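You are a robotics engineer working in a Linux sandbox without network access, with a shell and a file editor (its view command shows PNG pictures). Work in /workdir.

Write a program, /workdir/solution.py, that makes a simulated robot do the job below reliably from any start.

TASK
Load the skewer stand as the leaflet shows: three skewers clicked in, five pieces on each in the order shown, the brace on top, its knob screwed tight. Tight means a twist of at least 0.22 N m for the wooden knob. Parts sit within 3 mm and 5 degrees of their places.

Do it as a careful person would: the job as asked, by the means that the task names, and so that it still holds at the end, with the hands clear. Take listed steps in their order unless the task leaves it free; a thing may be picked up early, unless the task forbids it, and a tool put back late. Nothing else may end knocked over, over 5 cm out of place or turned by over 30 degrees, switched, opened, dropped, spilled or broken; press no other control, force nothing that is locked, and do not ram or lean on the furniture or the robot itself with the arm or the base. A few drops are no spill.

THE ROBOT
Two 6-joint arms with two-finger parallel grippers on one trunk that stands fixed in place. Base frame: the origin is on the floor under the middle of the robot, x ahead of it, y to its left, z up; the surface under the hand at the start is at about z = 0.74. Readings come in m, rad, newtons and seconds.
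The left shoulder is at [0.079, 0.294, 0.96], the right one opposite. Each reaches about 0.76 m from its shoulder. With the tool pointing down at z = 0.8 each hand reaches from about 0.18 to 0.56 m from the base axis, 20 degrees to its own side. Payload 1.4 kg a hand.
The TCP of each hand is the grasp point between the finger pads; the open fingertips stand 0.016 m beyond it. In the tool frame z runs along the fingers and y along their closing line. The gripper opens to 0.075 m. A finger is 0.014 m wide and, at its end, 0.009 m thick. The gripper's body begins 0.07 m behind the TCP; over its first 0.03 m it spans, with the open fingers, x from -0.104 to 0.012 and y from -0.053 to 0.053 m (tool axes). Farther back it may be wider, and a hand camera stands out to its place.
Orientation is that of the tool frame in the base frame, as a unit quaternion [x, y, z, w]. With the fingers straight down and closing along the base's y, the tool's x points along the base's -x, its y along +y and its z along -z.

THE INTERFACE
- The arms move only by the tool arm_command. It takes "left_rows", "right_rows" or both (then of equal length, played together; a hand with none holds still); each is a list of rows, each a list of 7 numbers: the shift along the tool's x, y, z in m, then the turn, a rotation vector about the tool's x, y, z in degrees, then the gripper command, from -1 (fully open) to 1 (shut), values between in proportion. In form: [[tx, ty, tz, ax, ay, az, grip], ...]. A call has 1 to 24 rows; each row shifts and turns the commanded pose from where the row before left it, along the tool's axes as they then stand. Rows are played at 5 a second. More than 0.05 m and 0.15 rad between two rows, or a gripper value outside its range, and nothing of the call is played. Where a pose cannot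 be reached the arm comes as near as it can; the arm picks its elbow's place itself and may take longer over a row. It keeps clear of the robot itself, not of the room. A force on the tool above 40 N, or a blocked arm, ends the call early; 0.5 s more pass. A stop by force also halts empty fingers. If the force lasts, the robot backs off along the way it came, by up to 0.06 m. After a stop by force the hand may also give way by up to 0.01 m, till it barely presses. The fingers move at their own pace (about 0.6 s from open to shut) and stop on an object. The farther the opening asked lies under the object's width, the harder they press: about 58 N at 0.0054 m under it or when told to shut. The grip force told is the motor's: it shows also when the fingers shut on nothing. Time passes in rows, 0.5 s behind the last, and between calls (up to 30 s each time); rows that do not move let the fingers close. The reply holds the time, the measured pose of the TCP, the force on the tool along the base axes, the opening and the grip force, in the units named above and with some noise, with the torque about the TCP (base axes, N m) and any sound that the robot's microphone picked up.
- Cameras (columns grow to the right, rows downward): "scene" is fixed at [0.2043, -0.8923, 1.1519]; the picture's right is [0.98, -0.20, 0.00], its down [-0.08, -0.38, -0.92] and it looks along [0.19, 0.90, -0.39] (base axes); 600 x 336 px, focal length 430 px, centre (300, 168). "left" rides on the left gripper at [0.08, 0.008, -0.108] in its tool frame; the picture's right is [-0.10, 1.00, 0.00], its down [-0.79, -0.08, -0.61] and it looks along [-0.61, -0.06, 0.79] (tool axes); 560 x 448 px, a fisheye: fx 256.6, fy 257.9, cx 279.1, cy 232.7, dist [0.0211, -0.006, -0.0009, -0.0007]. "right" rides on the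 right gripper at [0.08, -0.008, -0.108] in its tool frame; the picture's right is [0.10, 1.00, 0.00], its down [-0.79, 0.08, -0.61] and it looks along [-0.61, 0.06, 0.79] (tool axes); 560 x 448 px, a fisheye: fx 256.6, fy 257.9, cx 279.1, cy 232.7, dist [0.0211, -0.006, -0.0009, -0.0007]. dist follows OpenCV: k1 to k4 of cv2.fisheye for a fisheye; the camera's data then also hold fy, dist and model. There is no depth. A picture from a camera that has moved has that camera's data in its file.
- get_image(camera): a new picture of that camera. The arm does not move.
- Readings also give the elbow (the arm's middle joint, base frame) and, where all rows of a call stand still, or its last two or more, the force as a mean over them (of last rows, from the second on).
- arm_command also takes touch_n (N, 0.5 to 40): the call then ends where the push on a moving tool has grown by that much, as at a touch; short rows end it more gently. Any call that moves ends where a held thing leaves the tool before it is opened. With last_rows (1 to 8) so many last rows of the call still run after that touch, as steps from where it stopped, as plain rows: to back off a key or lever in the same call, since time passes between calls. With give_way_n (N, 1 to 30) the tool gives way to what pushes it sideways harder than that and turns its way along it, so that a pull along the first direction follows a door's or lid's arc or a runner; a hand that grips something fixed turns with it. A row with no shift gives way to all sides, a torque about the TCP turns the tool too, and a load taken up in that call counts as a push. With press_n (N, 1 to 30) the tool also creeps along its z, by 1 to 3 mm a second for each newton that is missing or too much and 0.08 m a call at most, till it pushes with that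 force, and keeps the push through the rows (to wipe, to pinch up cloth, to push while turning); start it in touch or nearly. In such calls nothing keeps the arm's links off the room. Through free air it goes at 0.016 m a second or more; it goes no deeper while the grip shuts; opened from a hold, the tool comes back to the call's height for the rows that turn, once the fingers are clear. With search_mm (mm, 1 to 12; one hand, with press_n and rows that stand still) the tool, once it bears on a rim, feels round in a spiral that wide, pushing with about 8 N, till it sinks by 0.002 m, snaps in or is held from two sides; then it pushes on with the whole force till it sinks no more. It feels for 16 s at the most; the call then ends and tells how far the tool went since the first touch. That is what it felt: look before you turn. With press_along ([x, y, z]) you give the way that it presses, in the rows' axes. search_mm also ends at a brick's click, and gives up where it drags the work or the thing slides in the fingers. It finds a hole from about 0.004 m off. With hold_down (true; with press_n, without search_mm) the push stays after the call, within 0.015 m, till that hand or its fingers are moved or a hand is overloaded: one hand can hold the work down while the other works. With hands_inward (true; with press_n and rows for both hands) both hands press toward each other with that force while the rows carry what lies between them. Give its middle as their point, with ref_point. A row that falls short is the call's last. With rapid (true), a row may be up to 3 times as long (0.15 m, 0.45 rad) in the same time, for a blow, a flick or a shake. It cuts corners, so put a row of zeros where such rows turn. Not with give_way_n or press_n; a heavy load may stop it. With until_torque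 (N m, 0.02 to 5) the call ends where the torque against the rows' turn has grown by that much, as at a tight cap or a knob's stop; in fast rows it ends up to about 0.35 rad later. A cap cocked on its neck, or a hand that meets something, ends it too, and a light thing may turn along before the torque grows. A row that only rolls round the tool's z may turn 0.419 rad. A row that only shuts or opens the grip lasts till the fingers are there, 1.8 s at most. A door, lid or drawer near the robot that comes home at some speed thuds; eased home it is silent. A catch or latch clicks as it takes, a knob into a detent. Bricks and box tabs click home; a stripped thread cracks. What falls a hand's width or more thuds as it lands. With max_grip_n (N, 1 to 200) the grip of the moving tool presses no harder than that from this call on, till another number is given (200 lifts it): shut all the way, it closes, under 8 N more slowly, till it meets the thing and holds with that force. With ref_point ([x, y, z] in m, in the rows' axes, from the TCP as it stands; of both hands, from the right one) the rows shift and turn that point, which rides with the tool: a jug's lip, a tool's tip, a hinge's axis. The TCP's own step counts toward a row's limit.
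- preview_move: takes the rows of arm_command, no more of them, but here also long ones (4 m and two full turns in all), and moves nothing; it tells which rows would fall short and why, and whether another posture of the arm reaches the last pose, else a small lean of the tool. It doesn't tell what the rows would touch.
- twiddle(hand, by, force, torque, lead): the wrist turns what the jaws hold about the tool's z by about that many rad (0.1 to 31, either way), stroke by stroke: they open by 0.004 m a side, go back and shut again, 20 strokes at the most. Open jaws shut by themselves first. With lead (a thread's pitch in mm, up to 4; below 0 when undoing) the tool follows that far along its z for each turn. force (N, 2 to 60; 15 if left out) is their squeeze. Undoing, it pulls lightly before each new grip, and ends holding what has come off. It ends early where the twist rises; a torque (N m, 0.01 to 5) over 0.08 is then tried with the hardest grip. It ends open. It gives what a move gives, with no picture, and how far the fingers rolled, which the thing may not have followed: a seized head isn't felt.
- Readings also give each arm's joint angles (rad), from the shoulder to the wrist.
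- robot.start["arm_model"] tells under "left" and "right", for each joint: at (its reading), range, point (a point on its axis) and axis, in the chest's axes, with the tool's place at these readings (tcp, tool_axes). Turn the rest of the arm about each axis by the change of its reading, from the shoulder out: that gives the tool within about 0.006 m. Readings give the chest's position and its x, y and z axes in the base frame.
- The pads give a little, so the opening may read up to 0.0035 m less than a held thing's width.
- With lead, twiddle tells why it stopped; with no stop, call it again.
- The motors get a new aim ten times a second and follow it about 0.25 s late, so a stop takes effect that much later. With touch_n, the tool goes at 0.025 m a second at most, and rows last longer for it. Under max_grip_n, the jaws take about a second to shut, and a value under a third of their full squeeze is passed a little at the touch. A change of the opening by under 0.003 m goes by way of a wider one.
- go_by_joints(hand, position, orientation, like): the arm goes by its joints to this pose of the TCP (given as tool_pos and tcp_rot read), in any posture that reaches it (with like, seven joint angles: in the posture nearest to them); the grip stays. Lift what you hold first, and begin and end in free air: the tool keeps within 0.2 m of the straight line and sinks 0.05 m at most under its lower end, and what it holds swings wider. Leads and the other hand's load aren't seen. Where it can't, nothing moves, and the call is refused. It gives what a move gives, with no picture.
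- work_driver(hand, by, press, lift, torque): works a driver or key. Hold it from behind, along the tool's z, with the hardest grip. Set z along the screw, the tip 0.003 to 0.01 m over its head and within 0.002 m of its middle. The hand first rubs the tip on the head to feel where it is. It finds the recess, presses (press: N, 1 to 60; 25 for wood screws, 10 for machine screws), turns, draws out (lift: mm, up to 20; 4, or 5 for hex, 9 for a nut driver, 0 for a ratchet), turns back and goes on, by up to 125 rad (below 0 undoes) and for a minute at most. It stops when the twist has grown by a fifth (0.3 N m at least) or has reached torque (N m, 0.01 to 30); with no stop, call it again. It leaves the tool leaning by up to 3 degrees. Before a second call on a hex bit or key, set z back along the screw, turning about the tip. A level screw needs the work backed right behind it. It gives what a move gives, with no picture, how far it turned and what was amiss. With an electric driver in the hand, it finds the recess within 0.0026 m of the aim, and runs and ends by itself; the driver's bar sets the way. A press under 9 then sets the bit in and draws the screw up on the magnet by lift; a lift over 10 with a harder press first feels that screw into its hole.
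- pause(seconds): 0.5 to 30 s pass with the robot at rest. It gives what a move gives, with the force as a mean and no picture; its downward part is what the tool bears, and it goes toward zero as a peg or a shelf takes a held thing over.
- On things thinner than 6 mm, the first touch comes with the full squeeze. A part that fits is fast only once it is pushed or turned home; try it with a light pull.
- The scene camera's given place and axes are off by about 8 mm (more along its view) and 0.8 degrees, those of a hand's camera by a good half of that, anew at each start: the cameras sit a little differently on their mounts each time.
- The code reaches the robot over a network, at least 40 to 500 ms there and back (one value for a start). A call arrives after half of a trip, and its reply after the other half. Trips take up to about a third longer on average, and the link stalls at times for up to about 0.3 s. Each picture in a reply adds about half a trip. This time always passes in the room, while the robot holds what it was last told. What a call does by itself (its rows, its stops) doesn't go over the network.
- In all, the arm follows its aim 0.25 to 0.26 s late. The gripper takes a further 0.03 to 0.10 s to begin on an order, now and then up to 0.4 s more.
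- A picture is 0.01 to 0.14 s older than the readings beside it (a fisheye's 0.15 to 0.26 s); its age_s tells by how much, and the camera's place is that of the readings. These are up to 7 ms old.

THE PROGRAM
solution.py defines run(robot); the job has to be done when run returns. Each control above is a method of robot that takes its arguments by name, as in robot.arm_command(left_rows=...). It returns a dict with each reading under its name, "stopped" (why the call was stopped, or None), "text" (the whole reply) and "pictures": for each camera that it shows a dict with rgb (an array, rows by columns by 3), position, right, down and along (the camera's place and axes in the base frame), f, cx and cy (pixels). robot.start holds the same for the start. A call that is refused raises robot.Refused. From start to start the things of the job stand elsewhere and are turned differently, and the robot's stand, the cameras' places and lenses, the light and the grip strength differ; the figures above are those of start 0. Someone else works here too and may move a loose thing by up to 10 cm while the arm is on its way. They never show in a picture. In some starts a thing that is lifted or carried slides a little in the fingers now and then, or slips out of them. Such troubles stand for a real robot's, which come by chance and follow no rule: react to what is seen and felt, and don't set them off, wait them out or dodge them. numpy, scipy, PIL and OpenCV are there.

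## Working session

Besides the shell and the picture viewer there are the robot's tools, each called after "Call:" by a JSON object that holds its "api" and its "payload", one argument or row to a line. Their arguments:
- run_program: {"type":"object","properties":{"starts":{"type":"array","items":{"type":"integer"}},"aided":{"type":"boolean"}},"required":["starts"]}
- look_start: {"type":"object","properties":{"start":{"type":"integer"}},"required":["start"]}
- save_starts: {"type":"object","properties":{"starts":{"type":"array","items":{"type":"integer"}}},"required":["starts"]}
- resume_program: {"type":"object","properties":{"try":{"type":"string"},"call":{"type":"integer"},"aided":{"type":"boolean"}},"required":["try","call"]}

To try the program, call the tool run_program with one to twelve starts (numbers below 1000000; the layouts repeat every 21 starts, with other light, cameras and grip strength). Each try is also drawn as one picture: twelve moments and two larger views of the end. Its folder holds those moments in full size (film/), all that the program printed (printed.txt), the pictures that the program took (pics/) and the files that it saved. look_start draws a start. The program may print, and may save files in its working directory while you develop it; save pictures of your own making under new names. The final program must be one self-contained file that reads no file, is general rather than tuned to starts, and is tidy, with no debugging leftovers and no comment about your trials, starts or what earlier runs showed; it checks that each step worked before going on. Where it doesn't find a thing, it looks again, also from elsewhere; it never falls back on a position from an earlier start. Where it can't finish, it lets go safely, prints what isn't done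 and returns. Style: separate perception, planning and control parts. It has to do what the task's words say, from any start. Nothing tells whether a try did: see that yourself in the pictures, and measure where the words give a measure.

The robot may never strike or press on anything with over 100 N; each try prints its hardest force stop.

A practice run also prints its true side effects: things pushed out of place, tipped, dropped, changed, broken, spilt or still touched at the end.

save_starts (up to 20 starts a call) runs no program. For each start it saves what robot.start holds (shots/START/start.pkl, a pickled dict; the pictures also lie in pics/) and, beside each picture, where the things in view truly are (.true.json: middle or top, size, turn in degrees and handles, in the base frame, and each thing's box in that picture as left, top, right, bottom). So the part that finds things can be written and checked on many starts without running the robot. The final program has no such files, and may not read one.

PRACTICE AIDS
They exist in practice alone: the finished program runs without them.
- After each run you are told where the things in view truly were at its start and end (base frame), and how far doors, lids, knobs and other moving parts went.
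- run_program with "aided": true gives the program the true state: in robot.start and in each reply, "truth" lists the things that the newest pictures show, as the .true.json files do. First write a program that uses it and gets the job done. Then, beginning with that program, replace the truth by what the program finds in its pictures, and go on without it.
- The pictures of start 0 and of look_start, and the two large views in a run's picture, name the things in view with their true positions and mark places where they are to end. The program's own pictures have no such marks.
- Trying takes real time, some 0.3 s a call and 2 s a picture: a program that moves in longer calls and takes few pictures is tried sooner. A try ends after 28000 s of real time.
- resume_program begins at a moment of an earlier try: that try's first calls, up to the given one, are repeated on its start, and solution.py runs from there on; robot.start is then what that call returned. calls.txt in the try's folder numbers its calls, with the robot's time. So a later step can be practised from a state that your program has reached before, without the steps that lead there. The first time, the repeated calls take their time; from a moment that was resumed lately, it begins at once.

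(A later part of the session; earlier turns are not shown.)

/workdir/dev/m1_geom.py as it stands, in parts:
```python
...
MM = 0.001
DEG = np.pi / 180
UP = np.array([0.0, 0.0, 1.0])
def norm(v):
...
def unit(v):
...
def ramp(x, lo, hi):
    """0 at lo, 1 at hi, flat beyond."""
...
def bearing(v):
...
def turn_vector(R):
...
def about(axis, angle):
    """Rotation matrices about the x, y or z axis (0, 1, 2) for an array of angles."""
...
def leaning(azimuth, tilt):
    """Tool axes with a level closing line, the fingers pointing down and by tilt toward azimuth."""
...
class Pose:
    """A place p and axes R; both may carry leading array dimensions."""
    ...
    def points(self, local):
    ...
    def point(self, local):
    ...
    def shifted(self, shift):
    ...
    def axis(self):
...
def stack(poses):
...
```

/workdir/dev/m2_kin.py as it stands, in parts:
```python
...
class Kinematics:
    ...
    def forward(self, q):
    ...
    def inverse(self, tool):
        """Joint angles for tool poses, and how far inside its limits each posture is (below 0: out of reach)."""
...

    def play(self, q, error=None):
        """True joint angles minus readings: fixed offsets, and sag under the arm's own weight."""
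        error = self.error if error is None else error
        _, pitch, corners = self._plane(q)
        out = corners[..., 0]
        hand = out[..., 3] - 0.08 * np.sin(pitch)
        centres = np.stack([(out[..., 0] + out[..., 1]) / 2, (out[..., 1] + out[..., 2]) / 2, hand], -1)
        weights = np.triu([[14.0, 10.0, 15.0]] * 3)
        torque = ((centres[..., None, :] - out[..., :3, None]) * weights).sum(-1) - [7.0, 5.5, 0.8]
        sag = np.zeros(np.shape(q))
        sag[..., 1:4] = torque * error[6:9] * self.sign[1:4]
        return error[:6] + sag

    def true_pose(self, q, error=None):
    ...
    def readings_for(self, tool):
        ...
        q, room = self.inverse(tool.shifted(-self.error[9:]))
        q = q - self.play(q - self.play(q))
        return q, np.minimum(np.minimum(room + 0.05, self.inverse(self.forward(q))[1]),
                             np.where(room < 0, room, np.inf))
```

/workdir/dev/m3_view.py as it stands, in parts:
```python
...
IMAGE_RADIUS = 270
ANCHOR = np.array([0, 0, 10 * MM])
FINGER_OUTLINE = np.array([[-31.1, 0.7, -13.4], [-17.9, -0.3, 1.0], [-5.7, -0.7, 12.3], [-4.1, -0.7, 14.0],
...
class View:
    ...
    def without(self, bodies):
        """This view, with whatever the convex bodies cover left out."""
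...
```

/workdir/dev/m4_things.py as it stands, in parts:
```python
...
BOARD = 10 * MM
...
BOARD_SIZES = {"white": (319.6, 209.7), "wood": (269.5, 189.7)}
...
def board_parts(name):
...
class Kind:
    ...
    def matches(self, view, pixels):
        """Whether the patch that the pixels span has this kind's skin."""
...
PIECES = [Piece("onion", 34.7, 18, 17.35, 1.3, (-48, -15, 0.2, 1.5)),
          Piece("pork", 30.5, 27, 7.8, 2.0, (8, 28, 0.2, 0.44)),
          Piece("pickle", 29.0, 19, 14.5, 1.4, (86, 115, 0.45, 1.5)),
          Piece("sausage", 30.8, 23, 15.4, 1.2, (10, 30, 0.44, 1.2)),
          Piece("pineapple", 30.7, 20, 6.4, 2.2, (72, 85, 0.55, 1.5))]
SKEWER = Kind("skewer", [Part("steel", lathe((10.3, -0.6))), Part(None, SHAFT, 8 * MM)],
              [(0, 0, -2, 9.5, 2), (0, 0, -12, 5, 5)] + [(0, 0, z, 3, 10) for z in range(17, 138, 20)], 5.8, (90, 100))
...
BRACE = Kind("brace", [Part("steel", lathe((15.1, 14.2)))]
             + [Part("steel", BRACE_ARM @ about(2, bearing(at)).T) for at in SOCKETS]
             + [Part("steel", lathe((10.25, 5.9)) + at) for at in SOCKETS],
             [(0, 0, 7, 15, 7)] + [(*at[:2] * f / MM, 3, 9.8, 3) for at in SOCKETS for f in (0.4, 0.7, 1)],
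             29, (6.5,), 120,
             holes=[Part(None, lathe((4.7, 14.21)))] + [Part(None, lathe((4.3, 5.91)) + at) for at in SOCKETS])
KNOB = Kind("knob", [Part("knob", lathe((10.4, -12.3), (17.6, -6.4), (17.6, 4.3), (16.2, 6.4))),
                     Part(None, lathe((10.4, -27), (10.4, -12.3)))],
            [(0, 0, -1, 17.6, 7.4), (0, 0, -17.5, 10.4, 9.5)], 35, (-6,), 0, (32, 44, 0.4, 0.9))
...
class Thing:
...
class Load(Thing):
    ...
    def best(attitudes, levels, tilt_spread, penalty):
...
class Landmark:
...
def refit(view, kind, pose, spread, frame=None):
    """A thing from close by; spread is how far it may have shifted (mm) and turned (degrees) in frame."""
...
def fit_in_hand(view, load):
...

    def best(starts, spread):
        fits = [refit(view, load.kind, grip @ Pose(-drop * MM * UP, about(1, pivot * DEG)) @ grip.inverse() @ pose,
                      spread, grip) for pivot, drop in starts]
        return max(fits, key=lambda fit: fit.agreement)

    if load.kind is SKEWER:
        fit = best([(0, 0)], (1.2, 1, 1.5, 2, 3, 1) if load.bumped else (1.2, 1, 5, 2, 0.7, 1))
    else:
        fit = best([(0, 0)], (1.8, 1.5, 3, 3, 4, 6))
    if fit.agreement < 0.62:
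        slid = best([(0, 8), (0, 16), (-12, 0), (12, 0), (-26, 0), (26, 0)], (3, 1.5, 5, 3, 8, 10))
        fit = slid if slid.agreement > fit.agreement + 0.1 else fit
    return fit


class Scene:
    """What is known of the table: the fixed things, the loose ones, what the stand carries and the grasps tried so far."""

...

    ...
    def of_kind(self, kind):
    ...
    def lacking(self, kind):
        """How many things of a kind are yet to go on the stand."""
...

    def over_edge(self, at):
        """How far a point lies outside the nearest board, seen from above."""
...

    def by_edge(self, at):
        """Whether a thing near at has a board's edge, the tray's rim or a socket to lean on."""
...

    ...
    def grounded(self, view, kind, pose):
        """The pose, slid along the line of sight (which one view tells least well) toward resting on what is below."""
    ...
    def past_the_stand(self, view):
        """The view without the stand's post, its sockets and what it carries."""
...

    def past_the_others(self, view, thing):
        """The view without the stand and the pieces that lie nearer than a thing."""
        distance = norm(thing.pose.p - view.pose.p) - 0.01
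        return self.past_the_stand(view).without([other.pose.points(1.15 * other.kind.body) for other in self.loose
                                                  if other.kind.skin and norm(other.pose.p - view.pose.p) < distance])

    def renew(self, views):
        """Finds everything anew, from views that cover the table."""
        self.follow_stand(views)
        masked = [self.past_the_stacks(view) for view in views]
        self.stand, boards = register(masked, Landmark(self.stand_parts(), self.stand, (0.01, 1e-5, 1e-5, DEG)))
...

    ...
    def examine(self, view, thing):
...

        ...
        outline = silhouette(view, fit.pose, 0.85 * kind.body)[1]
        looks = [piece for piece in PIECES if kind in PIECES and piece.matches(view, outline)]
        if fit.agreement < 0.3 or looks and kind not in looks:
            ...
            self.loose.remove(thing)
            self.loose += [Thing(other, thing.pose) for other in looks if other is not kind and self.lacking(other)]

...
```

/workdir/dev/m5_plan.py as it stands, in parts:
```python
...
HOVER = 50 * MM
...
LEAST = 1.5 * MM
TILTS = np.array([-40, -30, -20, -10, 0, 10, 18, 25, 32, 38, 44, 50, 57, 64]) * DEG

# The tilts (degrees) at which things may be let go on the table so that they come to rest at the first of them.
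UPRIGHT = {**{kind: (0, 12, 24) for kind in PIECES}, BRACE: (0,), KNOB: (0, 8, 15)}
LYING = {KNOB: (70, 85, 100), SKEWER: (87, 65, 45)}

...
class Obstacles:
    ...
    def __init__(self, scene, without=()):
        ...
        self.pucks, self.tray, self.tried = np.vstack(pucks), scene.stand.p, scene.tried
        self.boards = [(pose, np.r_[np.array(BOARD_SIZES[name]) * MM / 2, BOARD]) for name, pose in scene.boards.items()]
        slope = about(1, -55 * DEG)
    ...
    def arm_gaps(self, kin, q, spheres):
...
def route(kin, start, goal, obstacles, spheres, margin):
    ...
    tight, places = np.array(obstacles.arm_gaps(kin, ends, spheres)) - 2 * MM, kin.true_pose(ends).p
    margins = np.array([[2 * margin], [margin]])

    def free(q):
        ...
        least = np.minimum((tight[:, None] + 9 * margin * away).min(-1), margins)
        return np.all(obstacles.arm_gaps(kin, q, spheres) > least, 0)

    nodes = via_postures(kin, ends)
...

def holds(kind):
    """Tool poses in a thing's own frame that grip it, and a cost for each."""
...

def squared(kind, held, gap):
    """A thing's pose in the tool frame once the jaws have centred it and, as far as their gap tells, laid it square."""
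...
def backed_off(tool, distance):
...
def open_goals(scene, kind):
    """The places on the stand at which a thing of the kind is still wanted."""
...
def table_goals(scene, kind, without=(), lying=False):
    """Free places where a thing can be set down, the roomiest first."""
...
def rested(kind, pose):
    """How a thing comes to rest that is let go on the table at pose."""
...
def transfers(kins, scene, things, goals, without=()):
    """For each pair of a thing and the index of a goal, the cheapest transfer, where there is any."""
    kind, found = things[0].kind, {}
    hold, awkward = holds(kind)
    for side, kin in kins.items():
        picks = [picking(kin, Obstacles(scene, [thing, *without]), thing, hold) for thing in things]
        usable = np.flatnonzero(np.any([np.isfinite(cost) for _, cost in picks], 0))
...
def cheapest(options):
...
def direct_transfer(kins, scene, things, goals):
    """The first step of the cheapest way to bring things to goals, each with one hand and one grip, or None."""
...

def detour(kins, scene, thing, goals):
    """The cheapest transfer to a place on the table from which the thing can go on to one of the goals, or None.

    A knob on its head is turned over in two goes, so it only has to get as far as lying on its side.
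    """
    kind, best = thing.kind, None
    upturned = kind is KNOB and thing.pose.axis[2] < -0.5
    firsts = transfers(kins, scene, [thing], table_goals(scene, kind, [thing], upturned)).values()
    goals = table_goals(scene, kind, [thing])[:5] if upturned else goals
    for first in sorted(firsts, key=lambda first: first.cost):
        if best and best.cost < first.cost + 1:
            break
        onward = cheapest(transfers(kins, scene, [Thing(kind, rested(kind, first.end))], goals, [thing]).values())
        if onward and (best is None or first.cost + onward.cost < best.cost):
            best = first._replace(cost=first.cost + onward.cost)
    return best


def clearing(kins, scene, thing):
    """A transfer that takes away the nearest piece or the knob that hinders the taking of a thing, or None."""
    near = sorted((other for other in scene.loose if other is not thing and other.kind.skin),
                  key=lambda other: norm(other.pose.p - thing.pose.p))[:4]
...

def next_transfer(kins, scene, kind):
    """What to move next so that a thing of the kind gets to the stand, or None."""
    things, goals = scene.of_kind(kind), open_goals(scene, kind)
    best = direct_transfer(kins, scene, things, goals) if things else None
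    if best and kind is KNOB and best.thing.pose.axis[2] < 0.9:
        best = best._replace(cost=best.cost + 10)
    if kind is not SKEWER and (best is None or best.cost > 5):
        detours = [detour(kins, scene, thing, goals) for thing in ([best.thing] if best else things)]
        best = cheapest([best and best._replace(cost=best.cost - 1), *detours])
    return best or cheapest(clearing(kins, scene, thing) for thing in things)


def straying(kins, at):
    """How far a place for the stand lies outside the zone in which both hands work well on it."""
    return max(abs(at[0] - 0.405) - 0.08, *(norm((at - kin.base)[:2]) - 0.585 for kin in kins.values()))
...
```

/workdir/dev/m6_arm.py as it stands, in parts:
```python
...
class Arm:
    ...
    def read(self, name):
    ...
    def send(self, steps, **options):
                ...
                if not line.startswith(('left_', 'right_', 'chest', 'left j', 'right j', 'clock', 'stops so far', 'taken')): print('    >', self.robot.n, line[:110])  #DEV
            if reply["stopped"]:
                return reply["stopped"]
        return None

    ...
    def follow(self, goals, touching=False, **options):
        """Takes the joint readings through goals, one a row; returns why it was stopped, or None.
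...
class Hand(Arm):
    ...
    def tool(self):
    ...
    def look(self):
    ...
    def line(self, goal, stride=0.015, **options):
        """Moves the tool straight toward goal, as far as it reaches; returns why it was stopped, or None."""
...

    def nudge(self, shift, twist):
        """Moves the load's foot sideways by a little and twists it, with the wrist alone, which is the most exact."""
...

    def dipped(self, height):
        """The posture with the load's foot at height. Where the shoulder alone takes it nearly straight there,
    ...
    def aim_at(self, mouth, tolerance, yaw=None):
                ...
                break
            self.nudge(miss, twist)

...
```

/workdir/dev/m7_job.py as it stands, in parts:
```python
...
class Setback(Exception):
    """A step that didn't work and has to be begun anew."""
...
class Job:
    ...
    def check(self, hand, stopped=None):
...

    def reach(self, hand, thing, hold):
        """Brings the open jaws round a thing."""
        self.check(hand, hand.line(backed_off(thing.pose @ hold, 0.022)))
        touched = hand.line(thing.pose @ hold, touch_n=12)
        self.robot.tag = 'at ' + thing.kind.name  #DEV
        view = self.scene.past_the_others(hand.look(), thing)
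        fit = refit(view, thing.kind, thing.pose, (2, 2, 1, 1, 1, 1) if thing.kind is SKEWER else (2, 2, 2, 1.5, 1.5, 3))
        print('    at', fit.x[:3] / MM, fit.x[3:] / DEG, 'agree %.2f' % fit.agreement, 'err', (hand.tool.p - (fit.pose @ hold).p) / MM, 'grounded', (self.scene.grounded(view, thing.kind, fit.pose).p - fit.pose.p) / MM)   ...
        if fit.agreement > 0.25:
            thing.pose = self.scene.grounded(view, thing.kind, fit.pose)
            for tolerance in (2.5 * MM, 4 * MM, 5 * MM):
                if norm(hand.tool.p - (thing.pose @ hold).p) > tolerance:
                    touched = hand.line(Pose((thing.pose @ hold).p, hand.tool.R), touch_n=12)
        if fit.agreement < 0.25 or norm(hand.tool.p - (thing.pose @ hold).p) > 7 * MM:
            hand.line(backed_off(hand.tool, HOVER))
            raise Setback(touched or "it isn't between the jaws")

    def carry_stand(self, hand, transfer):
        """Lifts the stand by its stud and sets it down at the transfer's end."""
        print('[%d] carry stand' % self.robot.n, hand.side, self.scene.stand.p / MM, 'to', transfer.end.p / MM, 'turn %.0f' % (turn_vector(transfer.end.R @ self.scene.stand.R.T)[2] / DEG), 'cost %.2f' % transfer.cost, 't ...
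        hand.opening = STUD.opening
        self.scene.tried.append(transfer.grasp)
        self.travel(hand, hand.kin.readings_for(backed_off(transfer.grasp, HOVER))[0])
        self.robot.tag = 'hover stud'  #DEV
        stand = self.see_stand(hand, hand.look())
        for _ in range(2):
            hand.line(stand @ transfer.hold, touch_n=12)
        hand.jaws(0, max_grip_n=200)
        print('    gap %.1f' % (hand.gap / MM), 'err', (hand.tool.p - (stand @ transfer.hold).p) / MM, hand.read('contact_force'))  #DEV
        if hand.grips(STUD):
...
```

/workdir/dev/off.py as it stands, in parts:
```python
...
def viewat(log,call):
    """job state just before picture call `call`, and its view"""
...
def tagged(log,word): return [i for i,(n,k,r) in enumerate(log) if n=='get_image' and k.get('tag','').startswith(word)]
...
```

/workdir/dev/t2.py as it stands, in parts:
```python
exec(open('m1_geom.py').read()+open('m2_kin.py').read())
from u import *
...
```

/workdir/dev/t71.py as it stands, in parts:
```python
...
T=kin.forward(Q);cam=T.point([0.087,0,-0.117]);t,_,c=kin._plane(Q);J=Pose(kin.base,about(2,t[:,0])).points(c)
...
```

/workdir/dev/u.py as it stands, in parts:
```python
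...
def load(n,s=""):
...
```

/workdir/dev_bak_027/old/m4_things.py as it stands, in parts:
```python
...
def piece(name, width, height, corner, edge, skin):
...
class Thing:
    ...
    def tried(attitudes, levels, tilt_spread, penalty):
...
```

View /workdir/v/a.png

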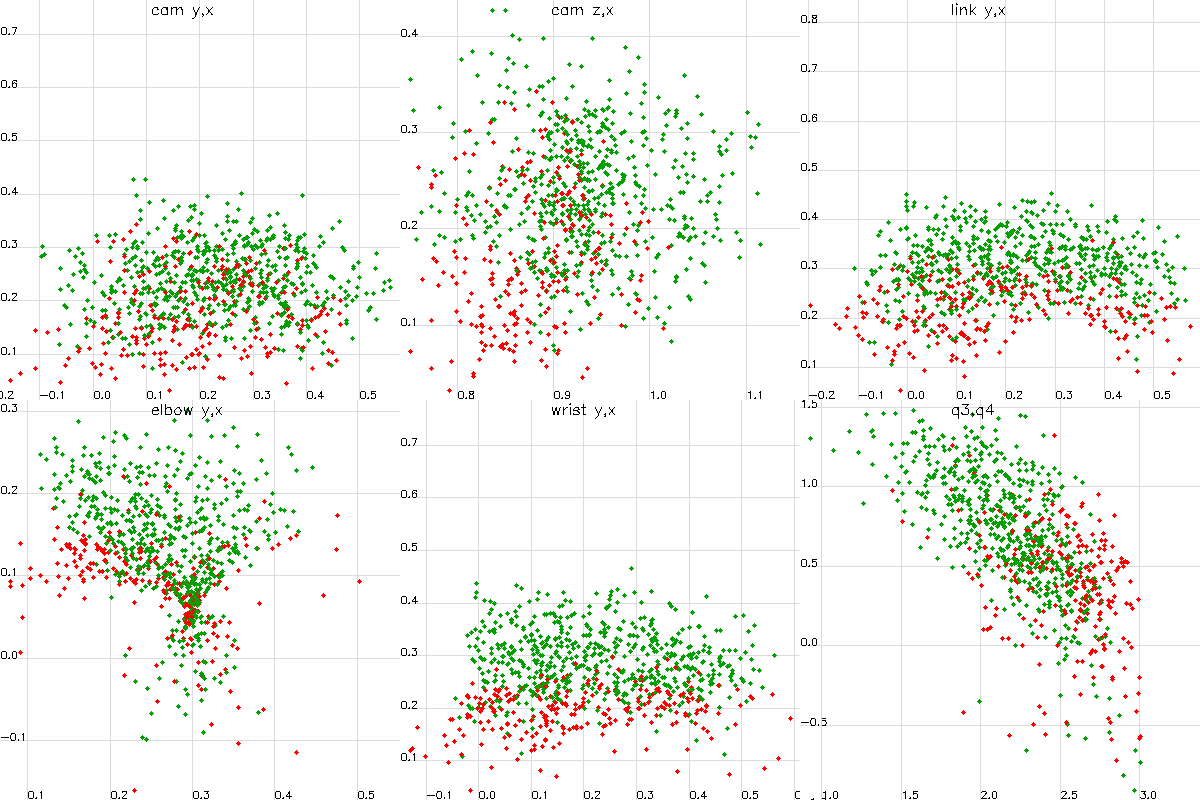

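```bash
cd /workdir/dev; cat > t72.py <<'EOF'
from t71 import *
from scipy.optimize import minimize,differential_evolution
m=ok|hit;Tm=T[np.flatnonzero(m)];y=hit[m];E=J[m]
def box(P,x0,z0,y0=9):
    d=np.stack([P[...,0]-x0,P[...,2]-z0,abs(P[...,1])-y0],-1);return norm(np.maximum(d,0))+np.minimum(d.max(-1),0)
def loss(g): return np.mean(np.logaddexp(0,np.where(y,g,-g)/0.003))
def gap(p):
    a=Tm.point([p[0],0,p[1]]);b=Tm.point([p[2],0,p[3]])
    return np.minimum(np.minimum(box(a,p[4],p[5],p[9])-p[6],box(b,p[4],p[5],p[9])-p[7]),E[:,3,0]-p[8])
r=differential_evolution(lambda p:loss(gap(p)),[(-0.08,0.08),(-0.2,0.02),(-0.08,0.1),(-0.2,0.02),(0.05,0.2),(0.7,1.0),(0,0.2),(0,0.2),(0.05,0.25),(0.2,0.6)],seed=1,maxiter=400,tol=1e-4)
g=gap(r.x);print(r.x,r.fun,'missed hits',np.sum(y&(g>0)),'false',np.sum(~y&(g<0)),'of',y.sum())
print(np.sort(g[y])[-12:],np.sort(g[~y])[:12])
for i in np.flatnonzero(y&(g>0.006)): print('%.3f'%g[i],Tm.p[i],Tm.axis[i],'cam',cam[m][i],'elbow',E[i,1],'wrist',E[i,3])
EOF
python t72.py
```

```text
[ 0.075 -0.115 -0.038 -0.052  0.189  0.871  0.     0.047  0.145  0.467] 0.16979284112407783 missed hits 17 false 17 of 253
[0.002 0.002 0.003 0.003 0.004 0.006 0.011 0.025 0.026 0.029 0.032 0.046] [-0.038 -0.032 -0.032 -0.015 -0.008 -0.006 -0.006 -0.005 -0.005 -0.004 -0.004 -0.003]
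0.011 [0.218 0.319 0.791] [ 0.163 -0.007 -0.987] cam [0.113 0.323 0.892] elbow [0.055 0.299 1.223] wrist [0.234 0.318 0.962]
0.029 [0.224 0.359 0.866] [ 0.385  0.102 -0.917] cam [0.102 0.327 0.938] elbow [-0.052  0.258  1.184] wrist [0.199 0.352 1.036]
0.025 [0.178 0.323 0.931] [ 0.096  0.474 -0.875] cam [0.152 0.193 0.991] elbow [-0.081  0.323  1.168] wrist [0.17  0.282 1.098]
0.032 [0.237 0.227 0.947] [ 0.544 -0.298 -0.784] cam [0.113 0.295 0.985] elbow [-0.104  0.356  1.14 ] wrist [0.177 0.26  1.105]
0.026 [0.178 0.428 0.908] [ 0.146  0.316 -0.937] cam [0.127 0.317 0.987] elbow [-0.021  0.218  1.187] wrist [0.171 0.413 1.079]
0.046 [0.202 0.232 0.932] [ 0.29  -0.157 -0.944] cam [0.096 0.29  1.014] elbow [-0.059  0.356  1.176] wrist [0.191 0.238 1.103]
```

```bash
cd /workdir/dev; cat > t72.py <<'EOF'
from t71 import *
from scipy.optimize import minimize,differential_evolution
out,fine=pickle.load(open('cache/reach.pkl','rb'))
m=ok|hit;P=[T.p[m]];R=[T.R[m]];y=list(hit[m]);side=[np.ones(m.sum())]
for f,i,s,q,g,why in out+fine:
    t=K[s].forward(g if why else q)
    if t.p[0]<0.3 and (why is None or 'body' in why): P.append(t.p[None]);R.append(t.R[None]);y.append(bool(why));side.append([1 if s=='left' else -1])
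Tm=Pose(np.vstack(P),np.vstack(R));y=np.array(y);side=np.concatenate(side);print(len(y),y.sum());W=(Tm@kin.flange.inverse()).p
def box(P,x0,z0,y0):
    d=np.stack([P[...,0]-x0,P[...,2]-z0,abs(P[...,1])-y0],-1);return norm(np.maximum(d,0))+np.minimum(d.max(-1),0)
def loss(g): return np.mean(np.minimum(np.logaddexp(0,np.where(y,g,-g)/0.003),4))
def terms(p):
    a=Tm.point([p[0],0,p[1]]);b=Tm.point([p[2],0,p[3]])
    return np.array([box(a,0.165,p[5],p[9])-p[6],box(b,0.165,p[5],p[9])-p[7],W[:,0]-p[8],np.hypot(a[:,0]-0.06,a[:,1]-0.3*side)-p[4]])
r=differential_evolution(lambda p:loss(terms(p).min(0)),[(0.04,0.1),(-0.14,-0.08),(-0.08,0.0),(-0.15,0.02),(0.03,0.12),(0.7,1.0),(0,0.08),(0,0.12),(0.05,0.25),(0.3,0.6)],seed=1,maxiter=300,tol=1e-4)
G=terms(r.x);g=G.min(0);print(r.x,r.fun,'missed hits',np.sum(y&(g>0)),'false',np.sum(~y&(g<0)),'of',y.sum(),'only by',[(np.sum((G[i]<0)&(np.delete(G,i,0).min(0)>0))) for i in range(4)])
print(np.sort(g[y])[-12:],np.sort(g[~y])[:12]);print('events',g[m.sum():][y[m.sum():]]);print('run ok',np.sort(g[m.sum():][~y[m.sum():]])[:15])
for i in np.flatnonzero(~y&(g<-0.008)): print(G[:,i],Tm.p[i],Tm.axis[i])
EOF
python t72.py
```

```text
1654 274
[ 0.072 -0.122 -0.041 -0.049  0.079  0.859  0.021  0.07   0.064  0.446] 0.040688573359452515 missed hits 13 false 14 of 274 only by [np.int64(47), np.int64(166), np.int64(0), np.int64(11)]
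[0.001 0.001 0.002 0.002 0.003 0.003 0.003 0.004 0.006 0.006 0.013 0.055] [-0.023 -0.018 -0.011 -0.006 -0.006 -0.003 -0.002 -0.002 -0.001 -0.001 -0.001 -0.001]
events [-0.007 -0.009 -0.009 -0.009 -0.005 -0.007 -0.007 -0.007 -0.002 -0.01  -0.031 -0.027 -0.027 -0.027 -0.006 -0.004 -0.003 -0.004 -0.004 -0.004  0.013]
run ok [-0.001  0.     0.002  0.004  0.004  0.004  0.005  0.005  0.005  0.005  0.006  0.006  0.006  0.007  0.007]
[ 0.012 -0.011  0.15   0.025] [0.19  0.411 0.78 ] [ 0.107  0.023 -0.994]
[ 0.149 -0.023  0.097  0.072] [0.19  0.224 0.886] [ 0.125  0.521 -0.844]
[ 0.148 -0.018  0.11   0.052] [0.189 0.287 0.886] [ 0.061 -0.469 -0.881]
```

```bash
cd /workdir; python - <<'EOF'
import glob,re,collections
G=collections.defaultdict(list)
for f in sorted(glob.glob('runs/0[123]*/printed.txt')):
    if int(f[5:8])<18: continue
    k=None;L=open(f).read().splitlines()
    for i,l in enumerate(L):
        m=re.match(r'\[\d+ \d+s\] (\w+)',l)
        if m: k=m.group(1)
        m=re.match(r'    gap ([\d.]+) held \[(.*)\]',l)
        if m:
            a=[float(x[-4:]) for x in L[i+1:i+4] if x.startswith('    in hand')]
            G[k].append((float(m.group(1)),[float(x) for x in m.group(2).split()],a[:1]))
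for k,v in G.items():
    v.sort();print(k,len(v),' '.join('%.1f(%.0f,%.0f|%s)'%(g,h[0],h[2],'%.2f'%a[0] if a else '') for g,h,a in v[:7]),'... median',v[len(v)//2][0],'max',v[-1][0],'worst agree',sorted(a[0] for g,h,a in v if a)[:5])
EOF
```

```text
skewer 33 4.1(-1,-0|0.78) 4.3(-4,-2|0.92) 4.4(-6,-4|0.87) 4.4(-2,-3|0.72) 4.4(2,0|0.77) 4.4(2,0|0.79) 4.5(-2,-4|0.91) ... median 4.7 max 5.2 worst agree [0.32, 0.54, 0.57, 0.72, 0.73]
onion 34 33.7(0,-1|0.95) 33.8(-8,2|0.91) 33.9(-2,-0|) 33.9(-1,-0|0.85) 33.9(-1,-3|0.84) 33.9(-0,1|0.79) 34.0(-1,0|0.91) ... median 34.2 max 34.6 worst agree [0.72, 0.73, 0.75, 0.77, 0.78]
pork 29 29.4(-2,-1|0.81) 29.4(6,-1|0.89) 29.5(0,1|0.75) 29.5(1,-1|0.66) 29.5(1,-0|0.76) 29.6(-1,-2|0.90) 29.6(-1,0|0.69) ... median 29.7 max 36.6 worst agree [0.61, 0.65, 0.66, 0.66, 0.66]
pickle 21 27.8(4,1|0.95) 27.9(-0,-2|0.81) 27.9(2,0|0.86) 28.0(1,-1|0.92) 28.1(-2,0|0.89) 28.1(-0,1|0.79) 28.1(1,-0|0.81) ... median 28.3 max 28.6 worst agree [0.65, 0.74, 0.79, 0.81, 0.81]
sausage 24 22.5(-5,-2|) 29.8(-0,0|0.84) 29.9(-1,1|0.80) 29.9(4,1|0.77) 30.0(1,1|0.84) 30.0(1,0|0.77) 30.1(-1,1|0.88) ... median 30.2 max 30.5 worst agree [0.75, 0.77, 0.77, 0.77, 0.77]
pineapple 18 29.6(-3,1|0.76) 29.6(-2,-0|0.92) 29.6(1,0|0.93) 29.6(2,0|0.81) 29.6(3,0|0.81) 29.7(-1,-0|0.79) 29.7(-1,1|0.70) ... median 29.8 max 30.2 worst agree [0.7, 0.75, 0.76, 0.76, 0.79]
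brace 7 26.7(5,-0|0.23) 26.9(1,1|0.67) 27.0(0,1|0.65) 27.1(-1,-1|0.62) 28.0(0,-1|0.76) 28.6(-2,-0|0.73) 29.4(-4,-1|0.73) ... median 27.1 max 29.4 worst agree [0.23, 0.62, 0.65, 0.67, 0.73]
knob 7 30.9(-0,3|0.58) 32.7(-0,-0|0.87) 33.0(-1,-1|0.85) 33.2(-2,-1|0.73) 33.3(-2,0|0.85) 33.3(1,-0|0.82) 33.9(-2,1|0.68) ... median 33.2 max 33.9 worst agree [0.58, 0.68, 0.73, 0.82, 0.85]
None 3 4.6(6,-3|) 4.8(-0,-1|) 5.1(2,-0|) ... median 4.8 max 5.1 worst agree []
```

```bash
cd /workdir/dev; python - <<'EOF'
from off import *
for rs in ((31,46),(31,57),(31,62),(20,44),(20,56),(18,7)):
  L=load(*rs)
  for c in tagged(L,'over brace')[:1]:
    job,h,v=viewat(L,c);ld=h.load;taken=getattr(ld,'taken',ld.pose);pose=v.tool@taken;res=[]
    for yaw in (-24,-12,0,12,24):
        f=refit(v,BRACE,pose@Pose([0,0,0],about(2,yaw*DEG)),(3,3,3,5,5,8));res.append((f.agreement,yaw,f.pose))
    print(rs,[round(r[0],2) for r in res]);a,yaw,P=max(res,key=lambda r:r[0]);rel=v.tool.inverse()@P
    print('   hub top in tool',rel.point([0,0,0.0142])/MM,'taken',taken.point([0,0,0.0142])/MM,'turned',turn_vector(rel.R@taken.R.T)/DEG,'gap %.1f'%(h.gap/MM),'closing az %.0f'%(bearing(rel.R[1])/DEG%60))
EOF
```

```text
(31, 46) [0.63, 0.65, 0.24, 0.23, 0.24]
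   hub top in tool [8.802 0.166 8.544] taken [ 4.455 -0.     9.362] turned [ 3.756  3.032 11.765] gap 26.7 closing az 42
(31, 57) [0.18, 0.24, 0.67, 0.51, 0.2]
   hub top in tool [ 3.112  0.633 10.305] taken [ 0.762  0.    10.622] turned [ 0.496  1.221 -4.169] gap 26.9 closing az 41
(31, 62) [0.31, 0.73, 0.73, 0.21, 0.21]
   hub top in tool [-1.361  0.154  9.36 ] taken [-2.919 -0.     8.774] turned [ 2.784 -2.407  4.884] gap 29.1 closing az 50
(20, 44) [0.29, 0.17, 0.76, 0.24, 0.16]
   hub top in tool [ 1.458 -0.047  9.264] taken [ 0.525 -0.     9.393] turned [-0.993  0.515 -0.034] gap 28.0 closing az 45
(20, 56) [0.33, 0.27, 0.73, 0.23, 0.3]
   hub top in tool [-2.011  0.016  9.875] taken [-1.872  0.     9.73 ] turned [-0.44  -0.36   0.431] gap 28.6 closing az 30
(18, 7) [0.1, 0.16, 0.73, 0.61, 0.17]
   hub top in tool [-0.453  0.075 10.452] taken [-1.019  0.     9.483] turned [-1.097  0.074 -4.706] gap 27.2 closing az 40
```

```bash
cd /workdir/dev; cat t64.py; python - <<'EOF'
from off import *
L=load(31,57);print(tagged(L,'hover sausage'))
EOF
sed -n '259,269p;324,328p;370,374p' ../runs/031_start57/printed.txt | cut -c1-140
```

```text
from off import *
import sys
ims=[]
for run,start,calls in eval(sys.argv[1]):
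  log=load(run,start)
  for c in calls:
    c=min(tagged(log,'hover'),key=lambda i:abs(i-c))
    job,h,v=viewat(log,c);S=job.scene;kind=KINDS_[log[c][1]['tag'].split()[1]]
    t=min(S.of_kind(kind),key=lambda t:norm(t.pose.p-h.tool.point([0,0,.06])))
    old=t.pose;S.examine(v,t)
    print(c,old.p/MM,t.pose.p/MM,'lowest',(t.pose.points(kind.body)[:,2].min()-TABLE)/MM,'tool tilt %.0f'%(angle_between(h.tool.axis,-UP)/DEG))
    u=v.project(t.pose.p)
    ims.append(draw(v,[(silhouette(v,old,kind.body)[1],(0,255,0))]+overlay(v,t.pose,kind.close_up(v,t.pose)),(*u,55),4))
sheet(ims,'a',3)
[267, 276, 279, 299, 332, 356, 408, 414, 474, 498, 507, 517, 570]
[265 462s] sausage right [497.79  33.96 755.9 ] to [434.36 -59.19 850.  ] cost 0.39 tilt 20 hold 18
    ways ['16: 0.73', '17: 0.75', '13: 0.70', '90: 0.65']
    examine [ 0.51  2.45 -0.19] tilt 16 agree 0.73
    at [-0.45 -2.94 -0.46] [ 2.11 -4.93 -5.37] agree 0.65 err [ 0.29  5.43 16.12] grounded [-0.16  0.03  0.18]
    > 271 stopped in row 4 (right hand): the force on the tool changed by as much as was asked; the commanded pose now l
    gap 22.5 held [-5.05  0.37 -1.59]
Setback with the sausage: the jaws missed it
[274 483s] sausage right [497.69  33.5  755.44] to [ 435.71 -170.03  850.  ] cost 0.42 tilt 17 hold 10
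    ways ['20: 0.35', '91: 0.64', '43: 0.46', '6: 0.41']
    examine [-1.82 -0.26 -0.07] tilt 91 agree 0.64
Setback with the sausage: it lies otherwise than it seemed
[350 628s] sausage left [492.33  33.82 755.69] to [434.35 -59.06 850.  ] cost 2.40 tilt 47 hold -40
    ways ['88: 0.38', '84: 0.44', '154: 0.64', '6: 0.45']
    examine [ 0.78 -3.54  2.32] tilt 154 agree 0.64
    looks ['pork'] (np.float32(15.078453), np.float32(0.43655))
Setback with the sausage: it isn't where it was
[471 883s] sausage left [492.8   31.18 755.73] to [434.13 -59.25 849.98] cost 3.52 tilt 47 hold -40
    ways ['90: 0.54', '88: 0.62', '2: 0.54', '144: 0.56']
    examine [ -9.25 -22.69  -0.31] tilt 88 agree 0.62
    looks ['pork'] (np.float32(15.210399), np.float32(0.42741498))
Setback with the sausage: it isn't where it was
```

```bash
cd /workdir/dev; python t64.py "[(31,57,[267,276,356,408,474,517])]"
```

```text
    ways ['16: 0.73', '17: 0.75', '13: 0.70', '90: 0.65']
    examine [ 0.515  2.451 -0.186] tilt 16 agree 0.73
267 [497.793  33.963 755.903] [498.308  36.414 755.717] lowest 0.6828662493940652 tool tilt 20
    ways ['20: 0.35', '91: 0.64', '43: 0.46', '6: 0.41']
    examine [-1.821 -0.258 -0.073] tilt 91 agree 0.64
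276 [497.693  33.496 755.439] [495.872  33.239 755.366] lowest -0.07535137121750246 tool tilt 17
    ways ['88: 0.38', '84: 0.44', '154: 0.64', '6: 0.45']
    examine [ 0.777 -3.544  2.318] tilt 154 agree 0.64
    looks ['pork'] (np.float32(15.078453), np.float32(0.43655))
356 [492.326  33.818 755.686] [493.103  30.274 758.004] lowest 1.4036654831343087 tool tilt 46
    ways ['90: 0.61', '91: 0.46', '3: 0.53', '15: 0.59']
    examine [ 1.083 -2.382  3.425] tilt 90 agree 0.61
408 [491.93   33.331 755.397] [493.013  30.949 758.821] lowest 3.4022563630219382 tool tilt 47
    ways ['90: 0.54', '88: 0.62', '2: 0.54', '144: 0.56']
    examine [ -9.248 -22.69   -0.309] tilt 88 agree 0.62
    looks ['pork'] (np.float32(15.210399), np.float32(0.42741498))
474 [492.795  31.177 755.725] [483.548   8.487 755.416] lowest -0.28451673579221737 tool tilt 46
    ways ['87: 0.43', '91: 0.50', '7: 0.54', '161: 0.64']
    examine [-1.311  2.069  1.461] tilt 87 agree 0.43
    looks ['pork'] (np.float32(17.345299), np.float32(0.41852567))
517 [495.582  24.64  755.809] [494.271  26.709 757.27 ] lowest 1.3093621812587664 tool tilt 47
```

View /workdir/v/a.png

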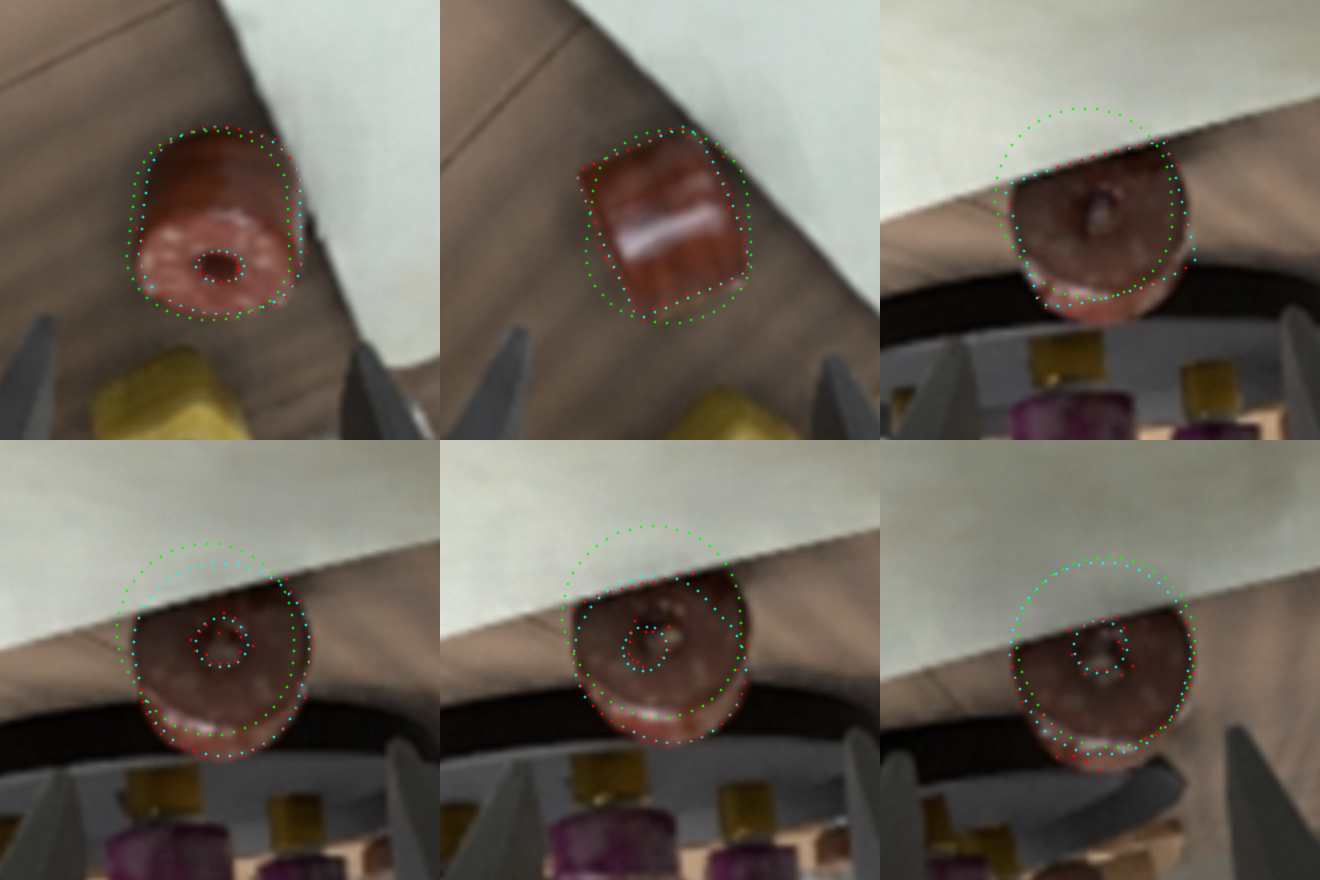

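```bash
cd /workdir/dev; cat > ed.py <<'EOF'
def sub(f,a,b,n=1):
    s=open(f).read(); assert s.count(a)==n,(f,a,s.count(a)); open(f,'w').write(s.replace(a,b))
def between(f,a,b,new):
    s=open(f).read(); assert s.count(a)==1,(f,a,s.count(a)); i=s.index(a); j=s.index(b,i+1); open(f,'w').write(s[:i]+new+s[j:])
EOF
python - <<'EOF'
from ed import *
sub('m2_kin.py','''    def play(self, q''','''    def body_gap(self, q):
        """How far the gripper and its camera are from where the robot halts them for the sake of its own body."""
        centres = self.forward(q).points([[-0.041, 0, -0.049], [0.072, 0, -0.122]])
        outside = centres[..., ::2] - [0.165, 0.86]
        from_stand = norm(np.maximum(outside, 0)) + np.minimum(outside.max(-1), 0) - [0.07, 0.021]
        return np.minimum(from_stand.min(-1), norm((centres[..., 1, :] - self.base)[..., :2]) - 0.079)

    def play(self, q''')
sub('m2_kin.py','''        return q, np.minimum(np.minimum(room + 0.05, self.inverse(self.forward(q))[1]),
                             np.where(room < 0, room, np.inf))''','''        return q, np.min([room + 0.05 * (room > 0), self.inverse(self.forward(q))[1], 0.035 + 14 * self.body_gap(q)], 0)''')
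sub('m3_view.py','ANCHOR = np.array([0, 0, 10 * MM])','ANCHOR = np.array([-1.5, 0, 10]) * MM')
sub('m5_plan.py','''    margins = np.array([[2 * margin], [margin]])
''','''    margins, from_body = np.array([[2 * margin], [margin]]), min(*kin.body_gap(ends), 8 * MM) - 2 * MM
''')
sub('m5_plan.py','''        return np.all(obstacles.arm_gaps(kin, q, spheres) > least, 0)
''','''        return np.all(obstacles.arm_gaps(kin, q, spheres) > least, 0) & (kin.body_gap(q) > from_body)
''')
sub('m5_plan.py','''np.r_[np.array(BOARD_SIZES[name]) * MM / 2, BOARD])''','''np.r_[np.array(BOARD_SIZES[name]) * MM / 2 + 4 * MM, BOARD])''')
sub('m6_arm.py','''            if reply["stopped"]:
                return reply["stopped"]
''','''            if reply["stopped"] or "out of reach" in reply["text"]:
                return reply["stopped"] or "out of reach"
''')
between('m6_arm.py','    def nudge(self','    def dipped(','''    def nudge(self, point, axes, shift, twist=0.0):
        """Shifts a point of the tool by a little along two axes and twists it, with the wrist alone, which is the most exact."""
        probes = self.kin.true_pose(self.q + np.vstack([np.zeros(6), np.eye(6)[3:] * 1e-4]))
        moved = np.c_[probes.point(point) @ axes[:, :2], turn_vector(probes.R @ probes.R[0].T) @ axes[:, 2]]
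        weights = np.array([1, 1, 0.064 if twist else 0.002])
        step = np.linalg.lstsq((moved[1:] - moved[0]).T * 1e4 * weights[:, None], np.r_[shift, twist] * weights, rcond=None)[0]
        self.follow(np.array([self.q + np.r_[0, 0, 0, step / max(1, abs(step).max() / 0.1)]]))

    def short_of(self, grasp):
        """How far the jaws have yet to go to grasp, in its axes."""
        return (grasp.point(ANCHOR) - self.tool.point(ANCHOR)) @ grasp.R

    def centre(self, grasp):
        """Sets the jaws on the line along which they come in to grasp."""
        for tolerance in (1.5 * MM, 2 * MM, 2.5 * MM):
            if norm(self.short_of(grasp)[:2]) > tolerance:
                self.nudge(ANCHOR, grasp.R, self.short_of(grasp)[:2])

    def close_in(self, grasp):
        """Takes the jaws to grasp, without turning them, or till they touch something."""
        self.line(self.tool.shifted(grasp.R @ self.short_of(grasp)), touch_n=12)

''')
sub('m6_arm.py','''            self.nudge(miss, twist)''','''            self.nudge(self.load.pose.point(self.load.kind.foot), np.eye(3), miss, twist)''')
between('m7_job.py','    def reach(self','    def carry_stand(','''    def reach(self, hand, thing, hold):
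        """Brings the open jaws round a thing."""
        spread = (2, 2, 1, 1, 1, 1) if thing.kind is SKEWER else (2, 2, 2, 1.5, 1.5, 3)
        for _ in range(2):
            grasp = thing.pose @ hold
            self.check(hand, hand.line(backed_off(grasp, 0.022)))
            hand.centre(grasp)
            hand.close_in(grasp)
            self.robot.tag = 'at ' + thing.kind.name  #DEV
            view = self.scene.past_the_others(hand.look(), thing)
            fit = refit(view, thing.kind, thing.pose, spread)
            if fit.agreement > 0.4:
                thing.pose = self.scene.grounded(view, thing.kind, fit.pose)
            grasp = thing.pose @ hold
            print('    at', fit.x[:3] / MM, fit.x[3:] / DEG, 'agree %.2f' % fit.agreement, 'short', hand.short_of(grasp) / MM)  #DEV
            if hand.short_of(grasp)[2] < 9 * MM:
                hand.centre(grasp)
                if abs(hand.short_of(grasp)[2]) > 3 * MM:
                    hand.close_in(grasp)
                    hand.centre(grasp)
                if np.all(abs(hand.short_of(grasp)) < np.array([4, 6, 6]) * MM):
                    return
        hand.line(backed_off(hand.tool, HOVER))
        raise Setback("the jaws don't get round it")

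''')
sub('m7_job.py','''        for _ in range(2):
            hand.line(stand @ transfer.hold, touch_n=12)
''','''        hand.line(stand @ transfer.hold, touch_n=12)
        hand.centre(stand @ transfer.hold)
''')
sub('m4_things.py','''        looks = [piece for piece in PIECES if kind in PIECES and piece.matches(view, outline)]''','''        looks = [piece for piece in PIECES if kind in PIECES and self.lacking(piece) and piece.matches(view, outline)]''')
sub('m4_things.py','''for other in looks if other is not kind and self.lacking(other)]''','''for other in looks if other is not kind]''')
between('m4_things.py','    def past_the_others(','    def renew(','''    def past_the_others(self, view, thing):
        """The view without the stand, the pieces that lie nearer than a thing, and a board that it lies behind."""
        at, sight = thing.pose.p, thing.pose.p - view.pose.p
        bodies = [other.pose.points(1.15 * other.kind.body) for other in self.loose
                  if other.kind.skin and norm(other.pose.p - view.pose.p) < norm(sight) - 0.01]
        if self.over_edge(at) > 0.012 and self.over_edge(at - sight * np.clip(0.01 / abs(sight[2]), 0, 1) - 0.015 * unit(sight)) < 0:
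            bodies += [pose.points(board_parts(name)[0].body) for name, pose in self.boards.items()]
        return self.past_the_stand(view).without(bodies)

''')
between('m4_things.py','    def best(starts, spread):','class Scene','''    def best(starts, spread):
        fits = [refit(view, load.kind, grip @ Pose(-drop * MM * UP, about(1, pivot * DEG) @ about(2, twist * DEG))
                      @ grip.inverse() @ pose, spread, grip) for pivot, drop, twist in starts]
        return max(fits, key=lambda fit: fit.agreement)

    if load.kind is SKEWER:
        fit = best([(0, 0, 0)], (1.2, 1, 1.5, 2, 3, 1) if load.bumped else (1.2, 1, 5, 2, 0.7, 1))
    else:
        fit = best([(0, 0, twist) for twist in ((0, -11, 11, -22, 22) if load.kind is BRACE else (0,))], (1.8, 1.5, 3, 3, 4, 6))
    if fit.agreement < 0.62:
        slid = best([(0, 8, 0), (0, 16, 0), (-12, 0, 0), (12, 0, 0), (-26, 0, 0), (26, 0, 0)], (3, 1.5, 5, 3, 8, 10))
        fit = slid if slid.agreement > fit.agreement + 0.1 else fit
    return fit


''')
EOF
grep -n "def silhouette" -A12 m3_view.py | head -5; python t64.py "[(31,57,[267,276,356,408,474,517])]" | grep -v ways
```

```text
170:def silhouette(view, pose, body, spacing=3.0):
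171-    """Evenly spaced points of a convex body on its outline, their pixels and outward normals."""
172-    eye = pose.inverse() @ view.pose
173-    sight = body - eye.p
174-    along = unit(sight.mean(0))
    examine [ 0.515  2.451 -0.186] tilt 16 agree 0.73
267 [497.793  33.963 755.903] [498.308  36.414 755.717] lowest 0.6828662493940652 tool tilt 20
    examine [-1.821 -0.258 -0.073] tilt 91 agree 0.64
276 [497.693  33.496 755.439] [495.872  33.239 755.366] lowest -0.07535137121750246 tool tilt 17
    examine [ 0.862 -3.333  2.4  ] tilt 154 agree 0.64
356 [492.326  33.818 755.686] [493.188  30.486 758.087] lowest 1.5042187791861616 tool tilt 46
    examine [ 1.282 -1.893  3.393] tilt 90 agree 0.90
408 [491.93   33.331 755.397] [493.213  31.438 758.79 ] lowest 3.302225861487207 tool tilt 47
    examine [-0.083 -2.752  3.581] tilt 91 agree 0.80
474 [492.795  31.177 755.725] [492.713  28.424 759.306] lowest 3.66776074317543 tool tilt 46
    examine [-1.311  2.069  1.461] tilt 87 agree 0.56
517 [495.582  24.64  755.809] [494.271  26.709 757.27 ] lowest 1.3093621812587664 tool tilt 47
```

```bash
cd /workdir/dev; python - <<'EOF'
from ed import *
between('m4_things.py','    def past_the_others(','    def renew(','''    def past_the_others(self, view, thing):
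        """The view without the stand, the pieces that lie nearer than a thing, and a board that it lies behind."""
        at, sight = thing.pose.p, thing.pose.p - view.pose.p
        bodies = [other.pose.points(1.15 * other.kind.body) for other in self.loose
                  if other.kind.skin and norm(other.pose.p - view.pose.p) < norm(sight) - 0.01]
        ahead = at - unit(sight) * (0.015 + 0.01 / max(abs(unit(sight)[2]), 0.2))
        for name, pose in self.boards.items():
            if self.over_edge(at, [name]) > 0.012 and self.over_edge(ahead, [name]) < 0:
                near = pose.inverse().point(at)
                bodies.append(pose.points(np.clip(board_parts(name)[0].body, near - 0.06, near + 0.06)))
        return self.past_the_stand(view).without(bodies)

''')
between('m4_things.py','    def over_edge(','    def by_edge(','''    def over_edge(self, at, names=tuple(BOARD_SIZES)):
        """How far a point lies outside the nearest board, seen from above."""
        return min((abs(self.boards[name].inverse().point(at)[:2]) - np.array(BOARD_SIZES[name]) * MM / 2).max()
                   for name in names)

''')
sub('m5_plan.py','''LYING = {KNOB: (70, 85, 100), SKEWER: (87, 65, 45)}''','''LYING = {**{kind: (90,) for kind in PIECES}, KNOB: (70, 85, 100), SKEWER: (87, 65, 45)}''')
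sub('m5_plan.py','''TILTS = np.array([-40, -30, -20, -10, 0, 10, 18, 25, 32, 38, 44, 50, 57, 64]) * DEG
''','''
# The angles between the fingers and a thing's axis in the holds; the crosswise ones only serve to move a lying piece.
TILTS = np.array([-40, -30, -20, -10, 0, 10, 18, 25, 32, 38, 44, 50, 57, 64]) * DEG
CROSSWISE = np.array([-77, -64, -52, 77, 90]) * DEG
''')
between('m5_plan.py','def holds(kind):','def squared(','''def holds(kind, lying=False):
    """Tool poses in a thing's own frame that grip it, and a cost for each."""
    sectors = np.arange(0, 120, 15) * DEG if kind is BRACE else [0.0]
    tilts = np.r_[TILTS, CROSSWISE] if lying and kind in PIECES else TILTS
    tilt, tip, azimuth = (a.ravel() for a in np.meshgrid(tilts, kind.tips, sectors))
    R = leaning(azimuth, tilt)
    height = tip + 6 * MM * np.cos(tilt) + 7 * MM * abs(np.sin(tilt))
    hold = Pose(height[:, None] * UP - R @ ANCHOR, R)
    cost = (tilt / (50 * DEG)) ** 2 + 2 * ramp(abs(tilt), 50 * DEG, 64 * DEG) + 20 * (tip - kind.tips.min())
    if kind is KNOB:
        from_below = Pose(-3 * MM * UP, about(0, np.pi)) @ hold
        return Pose(np.vstack([hold.p, from_below.p]), np.vstack([hold.R, from_below.R])), np.tile(cost, 2)
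    return hold, np.where(np.isin(tilt, CROSSWISE), 0.5 + np.cos(tilt), cost)


''')
sub('m5_plan.py','''    hold, awkward = holds(kind)
    for side, kin in kins.items():
        picks''','''    hold, awkward = holds(kind, lying=goals[0].seat is None and abs(things[0].pose.axis[2]) < 0.5)
    for side, kin in kins.items():
        picks''')
between('m5_plan.py','def detour(','def clearing(','''def detour(kins, scene, thing, goals):
    """The cheapest transfer to a place on the table from which the thing can go on to one of the goals, or None.

    A knob on its head is turned over in two goes, so it only has to get as far as lying on its side.
    """
    kind, best = thing.kind, None
    upturned, lying = kind is KNOB and thing.pose.axis[2] < -0.5, kind in LYING and abs(thing.pose.axis[2]) < 0.5
    places = [] if upturned or kind is SKEWER else table_goals(scene, kind, [thing])
    places += table_goals(scene, kind, [thing], lying=True) if upturned or lying else []
    firsts = transfers(kins, scene, [thing], places).values() if places else []
    goals = table_goals(scene, kind, [thing])[:5] if upturned else goals
    for first in sorted(firsts, key=lambda first: first.cost):
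        if best and best.cost < first.cost + 1:
            break
        onward = cheapest(transfers(kins, scene, [Thing(kind, rested(kind, first.end))], goals, [thing]).values())
        if onward and (best is None or first.cost + onward.cost < best.cost):
            best = first._replace(cost=first.cost + onward.cost)
    return best


''')
between('m5_plan.py','def next_transfer(','def straying(','''def next_transfer(kins, scene, kind):
    """What to move next so that a thing of the kind gets to the stand, or None."""
    things, goals = scene.of_kind(kind), open_goals(scene, kind)
    best = direct_transfer(kins, scene, things, goals) if things else None
    if best:
        failures = sum(norm(tried.p - best.grasp.p) < 0.025 for tried in scene.tried)
        best = best._replace(cost=best.cost + max(failures - 1, 0) + 10 * (kind is KNOB and best.thing.pose.axis[2] < 0.9))
    if best is None or best.cost > 4.5:
        detours = [detour(kins, scene, thing, goals) for thing in ([best.thing] if best else things)]
        best = cheapest([best and best._replace(cost=best.cost - 1), *detours])
    return best or cheapest(clearing(kins, scene, thing) for thing in things)


''')
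EOF
cat t33.py; timeout 500 python t47.py 2 1 14
```

```text
from off import *
from t23 import dry
import sys
for s in map(int,sys.argv[1:]):
    K,S=cached(s);t=time.time();print(s,' '.join(dry(K,S,False)),'%.0fs'%(time.time()-t),flush=True)
[ 0.471 -0.081  0.74 ]
pickle flat r 45 az 3 sock 54 None 3s
pineapple flat r 60 az 25 sock 37 None 2s
onion lying r 42 az 106 sock 47 ('left', 'onion', np.float64(4.6), 'table') 5s
onion flat r 72 az -101 sock 47 ('right', 'onion', np.float64(3.2), 'stand') 0s
sausage lying r 59 az -21 sock 43 None 4s
pineapple flat r 82 az -144 sock 50 ('right', 'pineapple', np.float64(4.4), 'stand') 2s
pineapple flat r 62 az 150 sock 32 ('left', 'pineapple', np.float64(3.0), 'stand') 1s
pineapple lying r 83 az -158 sock 35 None 1s
pineapple flat r 34 az 166 sock 32 None 3s
pineapple lying r 55 az -23 sock 40 None 2s
pickle lying r 79 az 153 sock 35 None 2s
onion lying r 53 az 14 sock 45 None 2s
pickle flat r 73 az -156 sock 31 None 4s
onion lying r 53 az -141 sock 41 ('right', 'onion', np.float64(3.5), 'table') 5s
```

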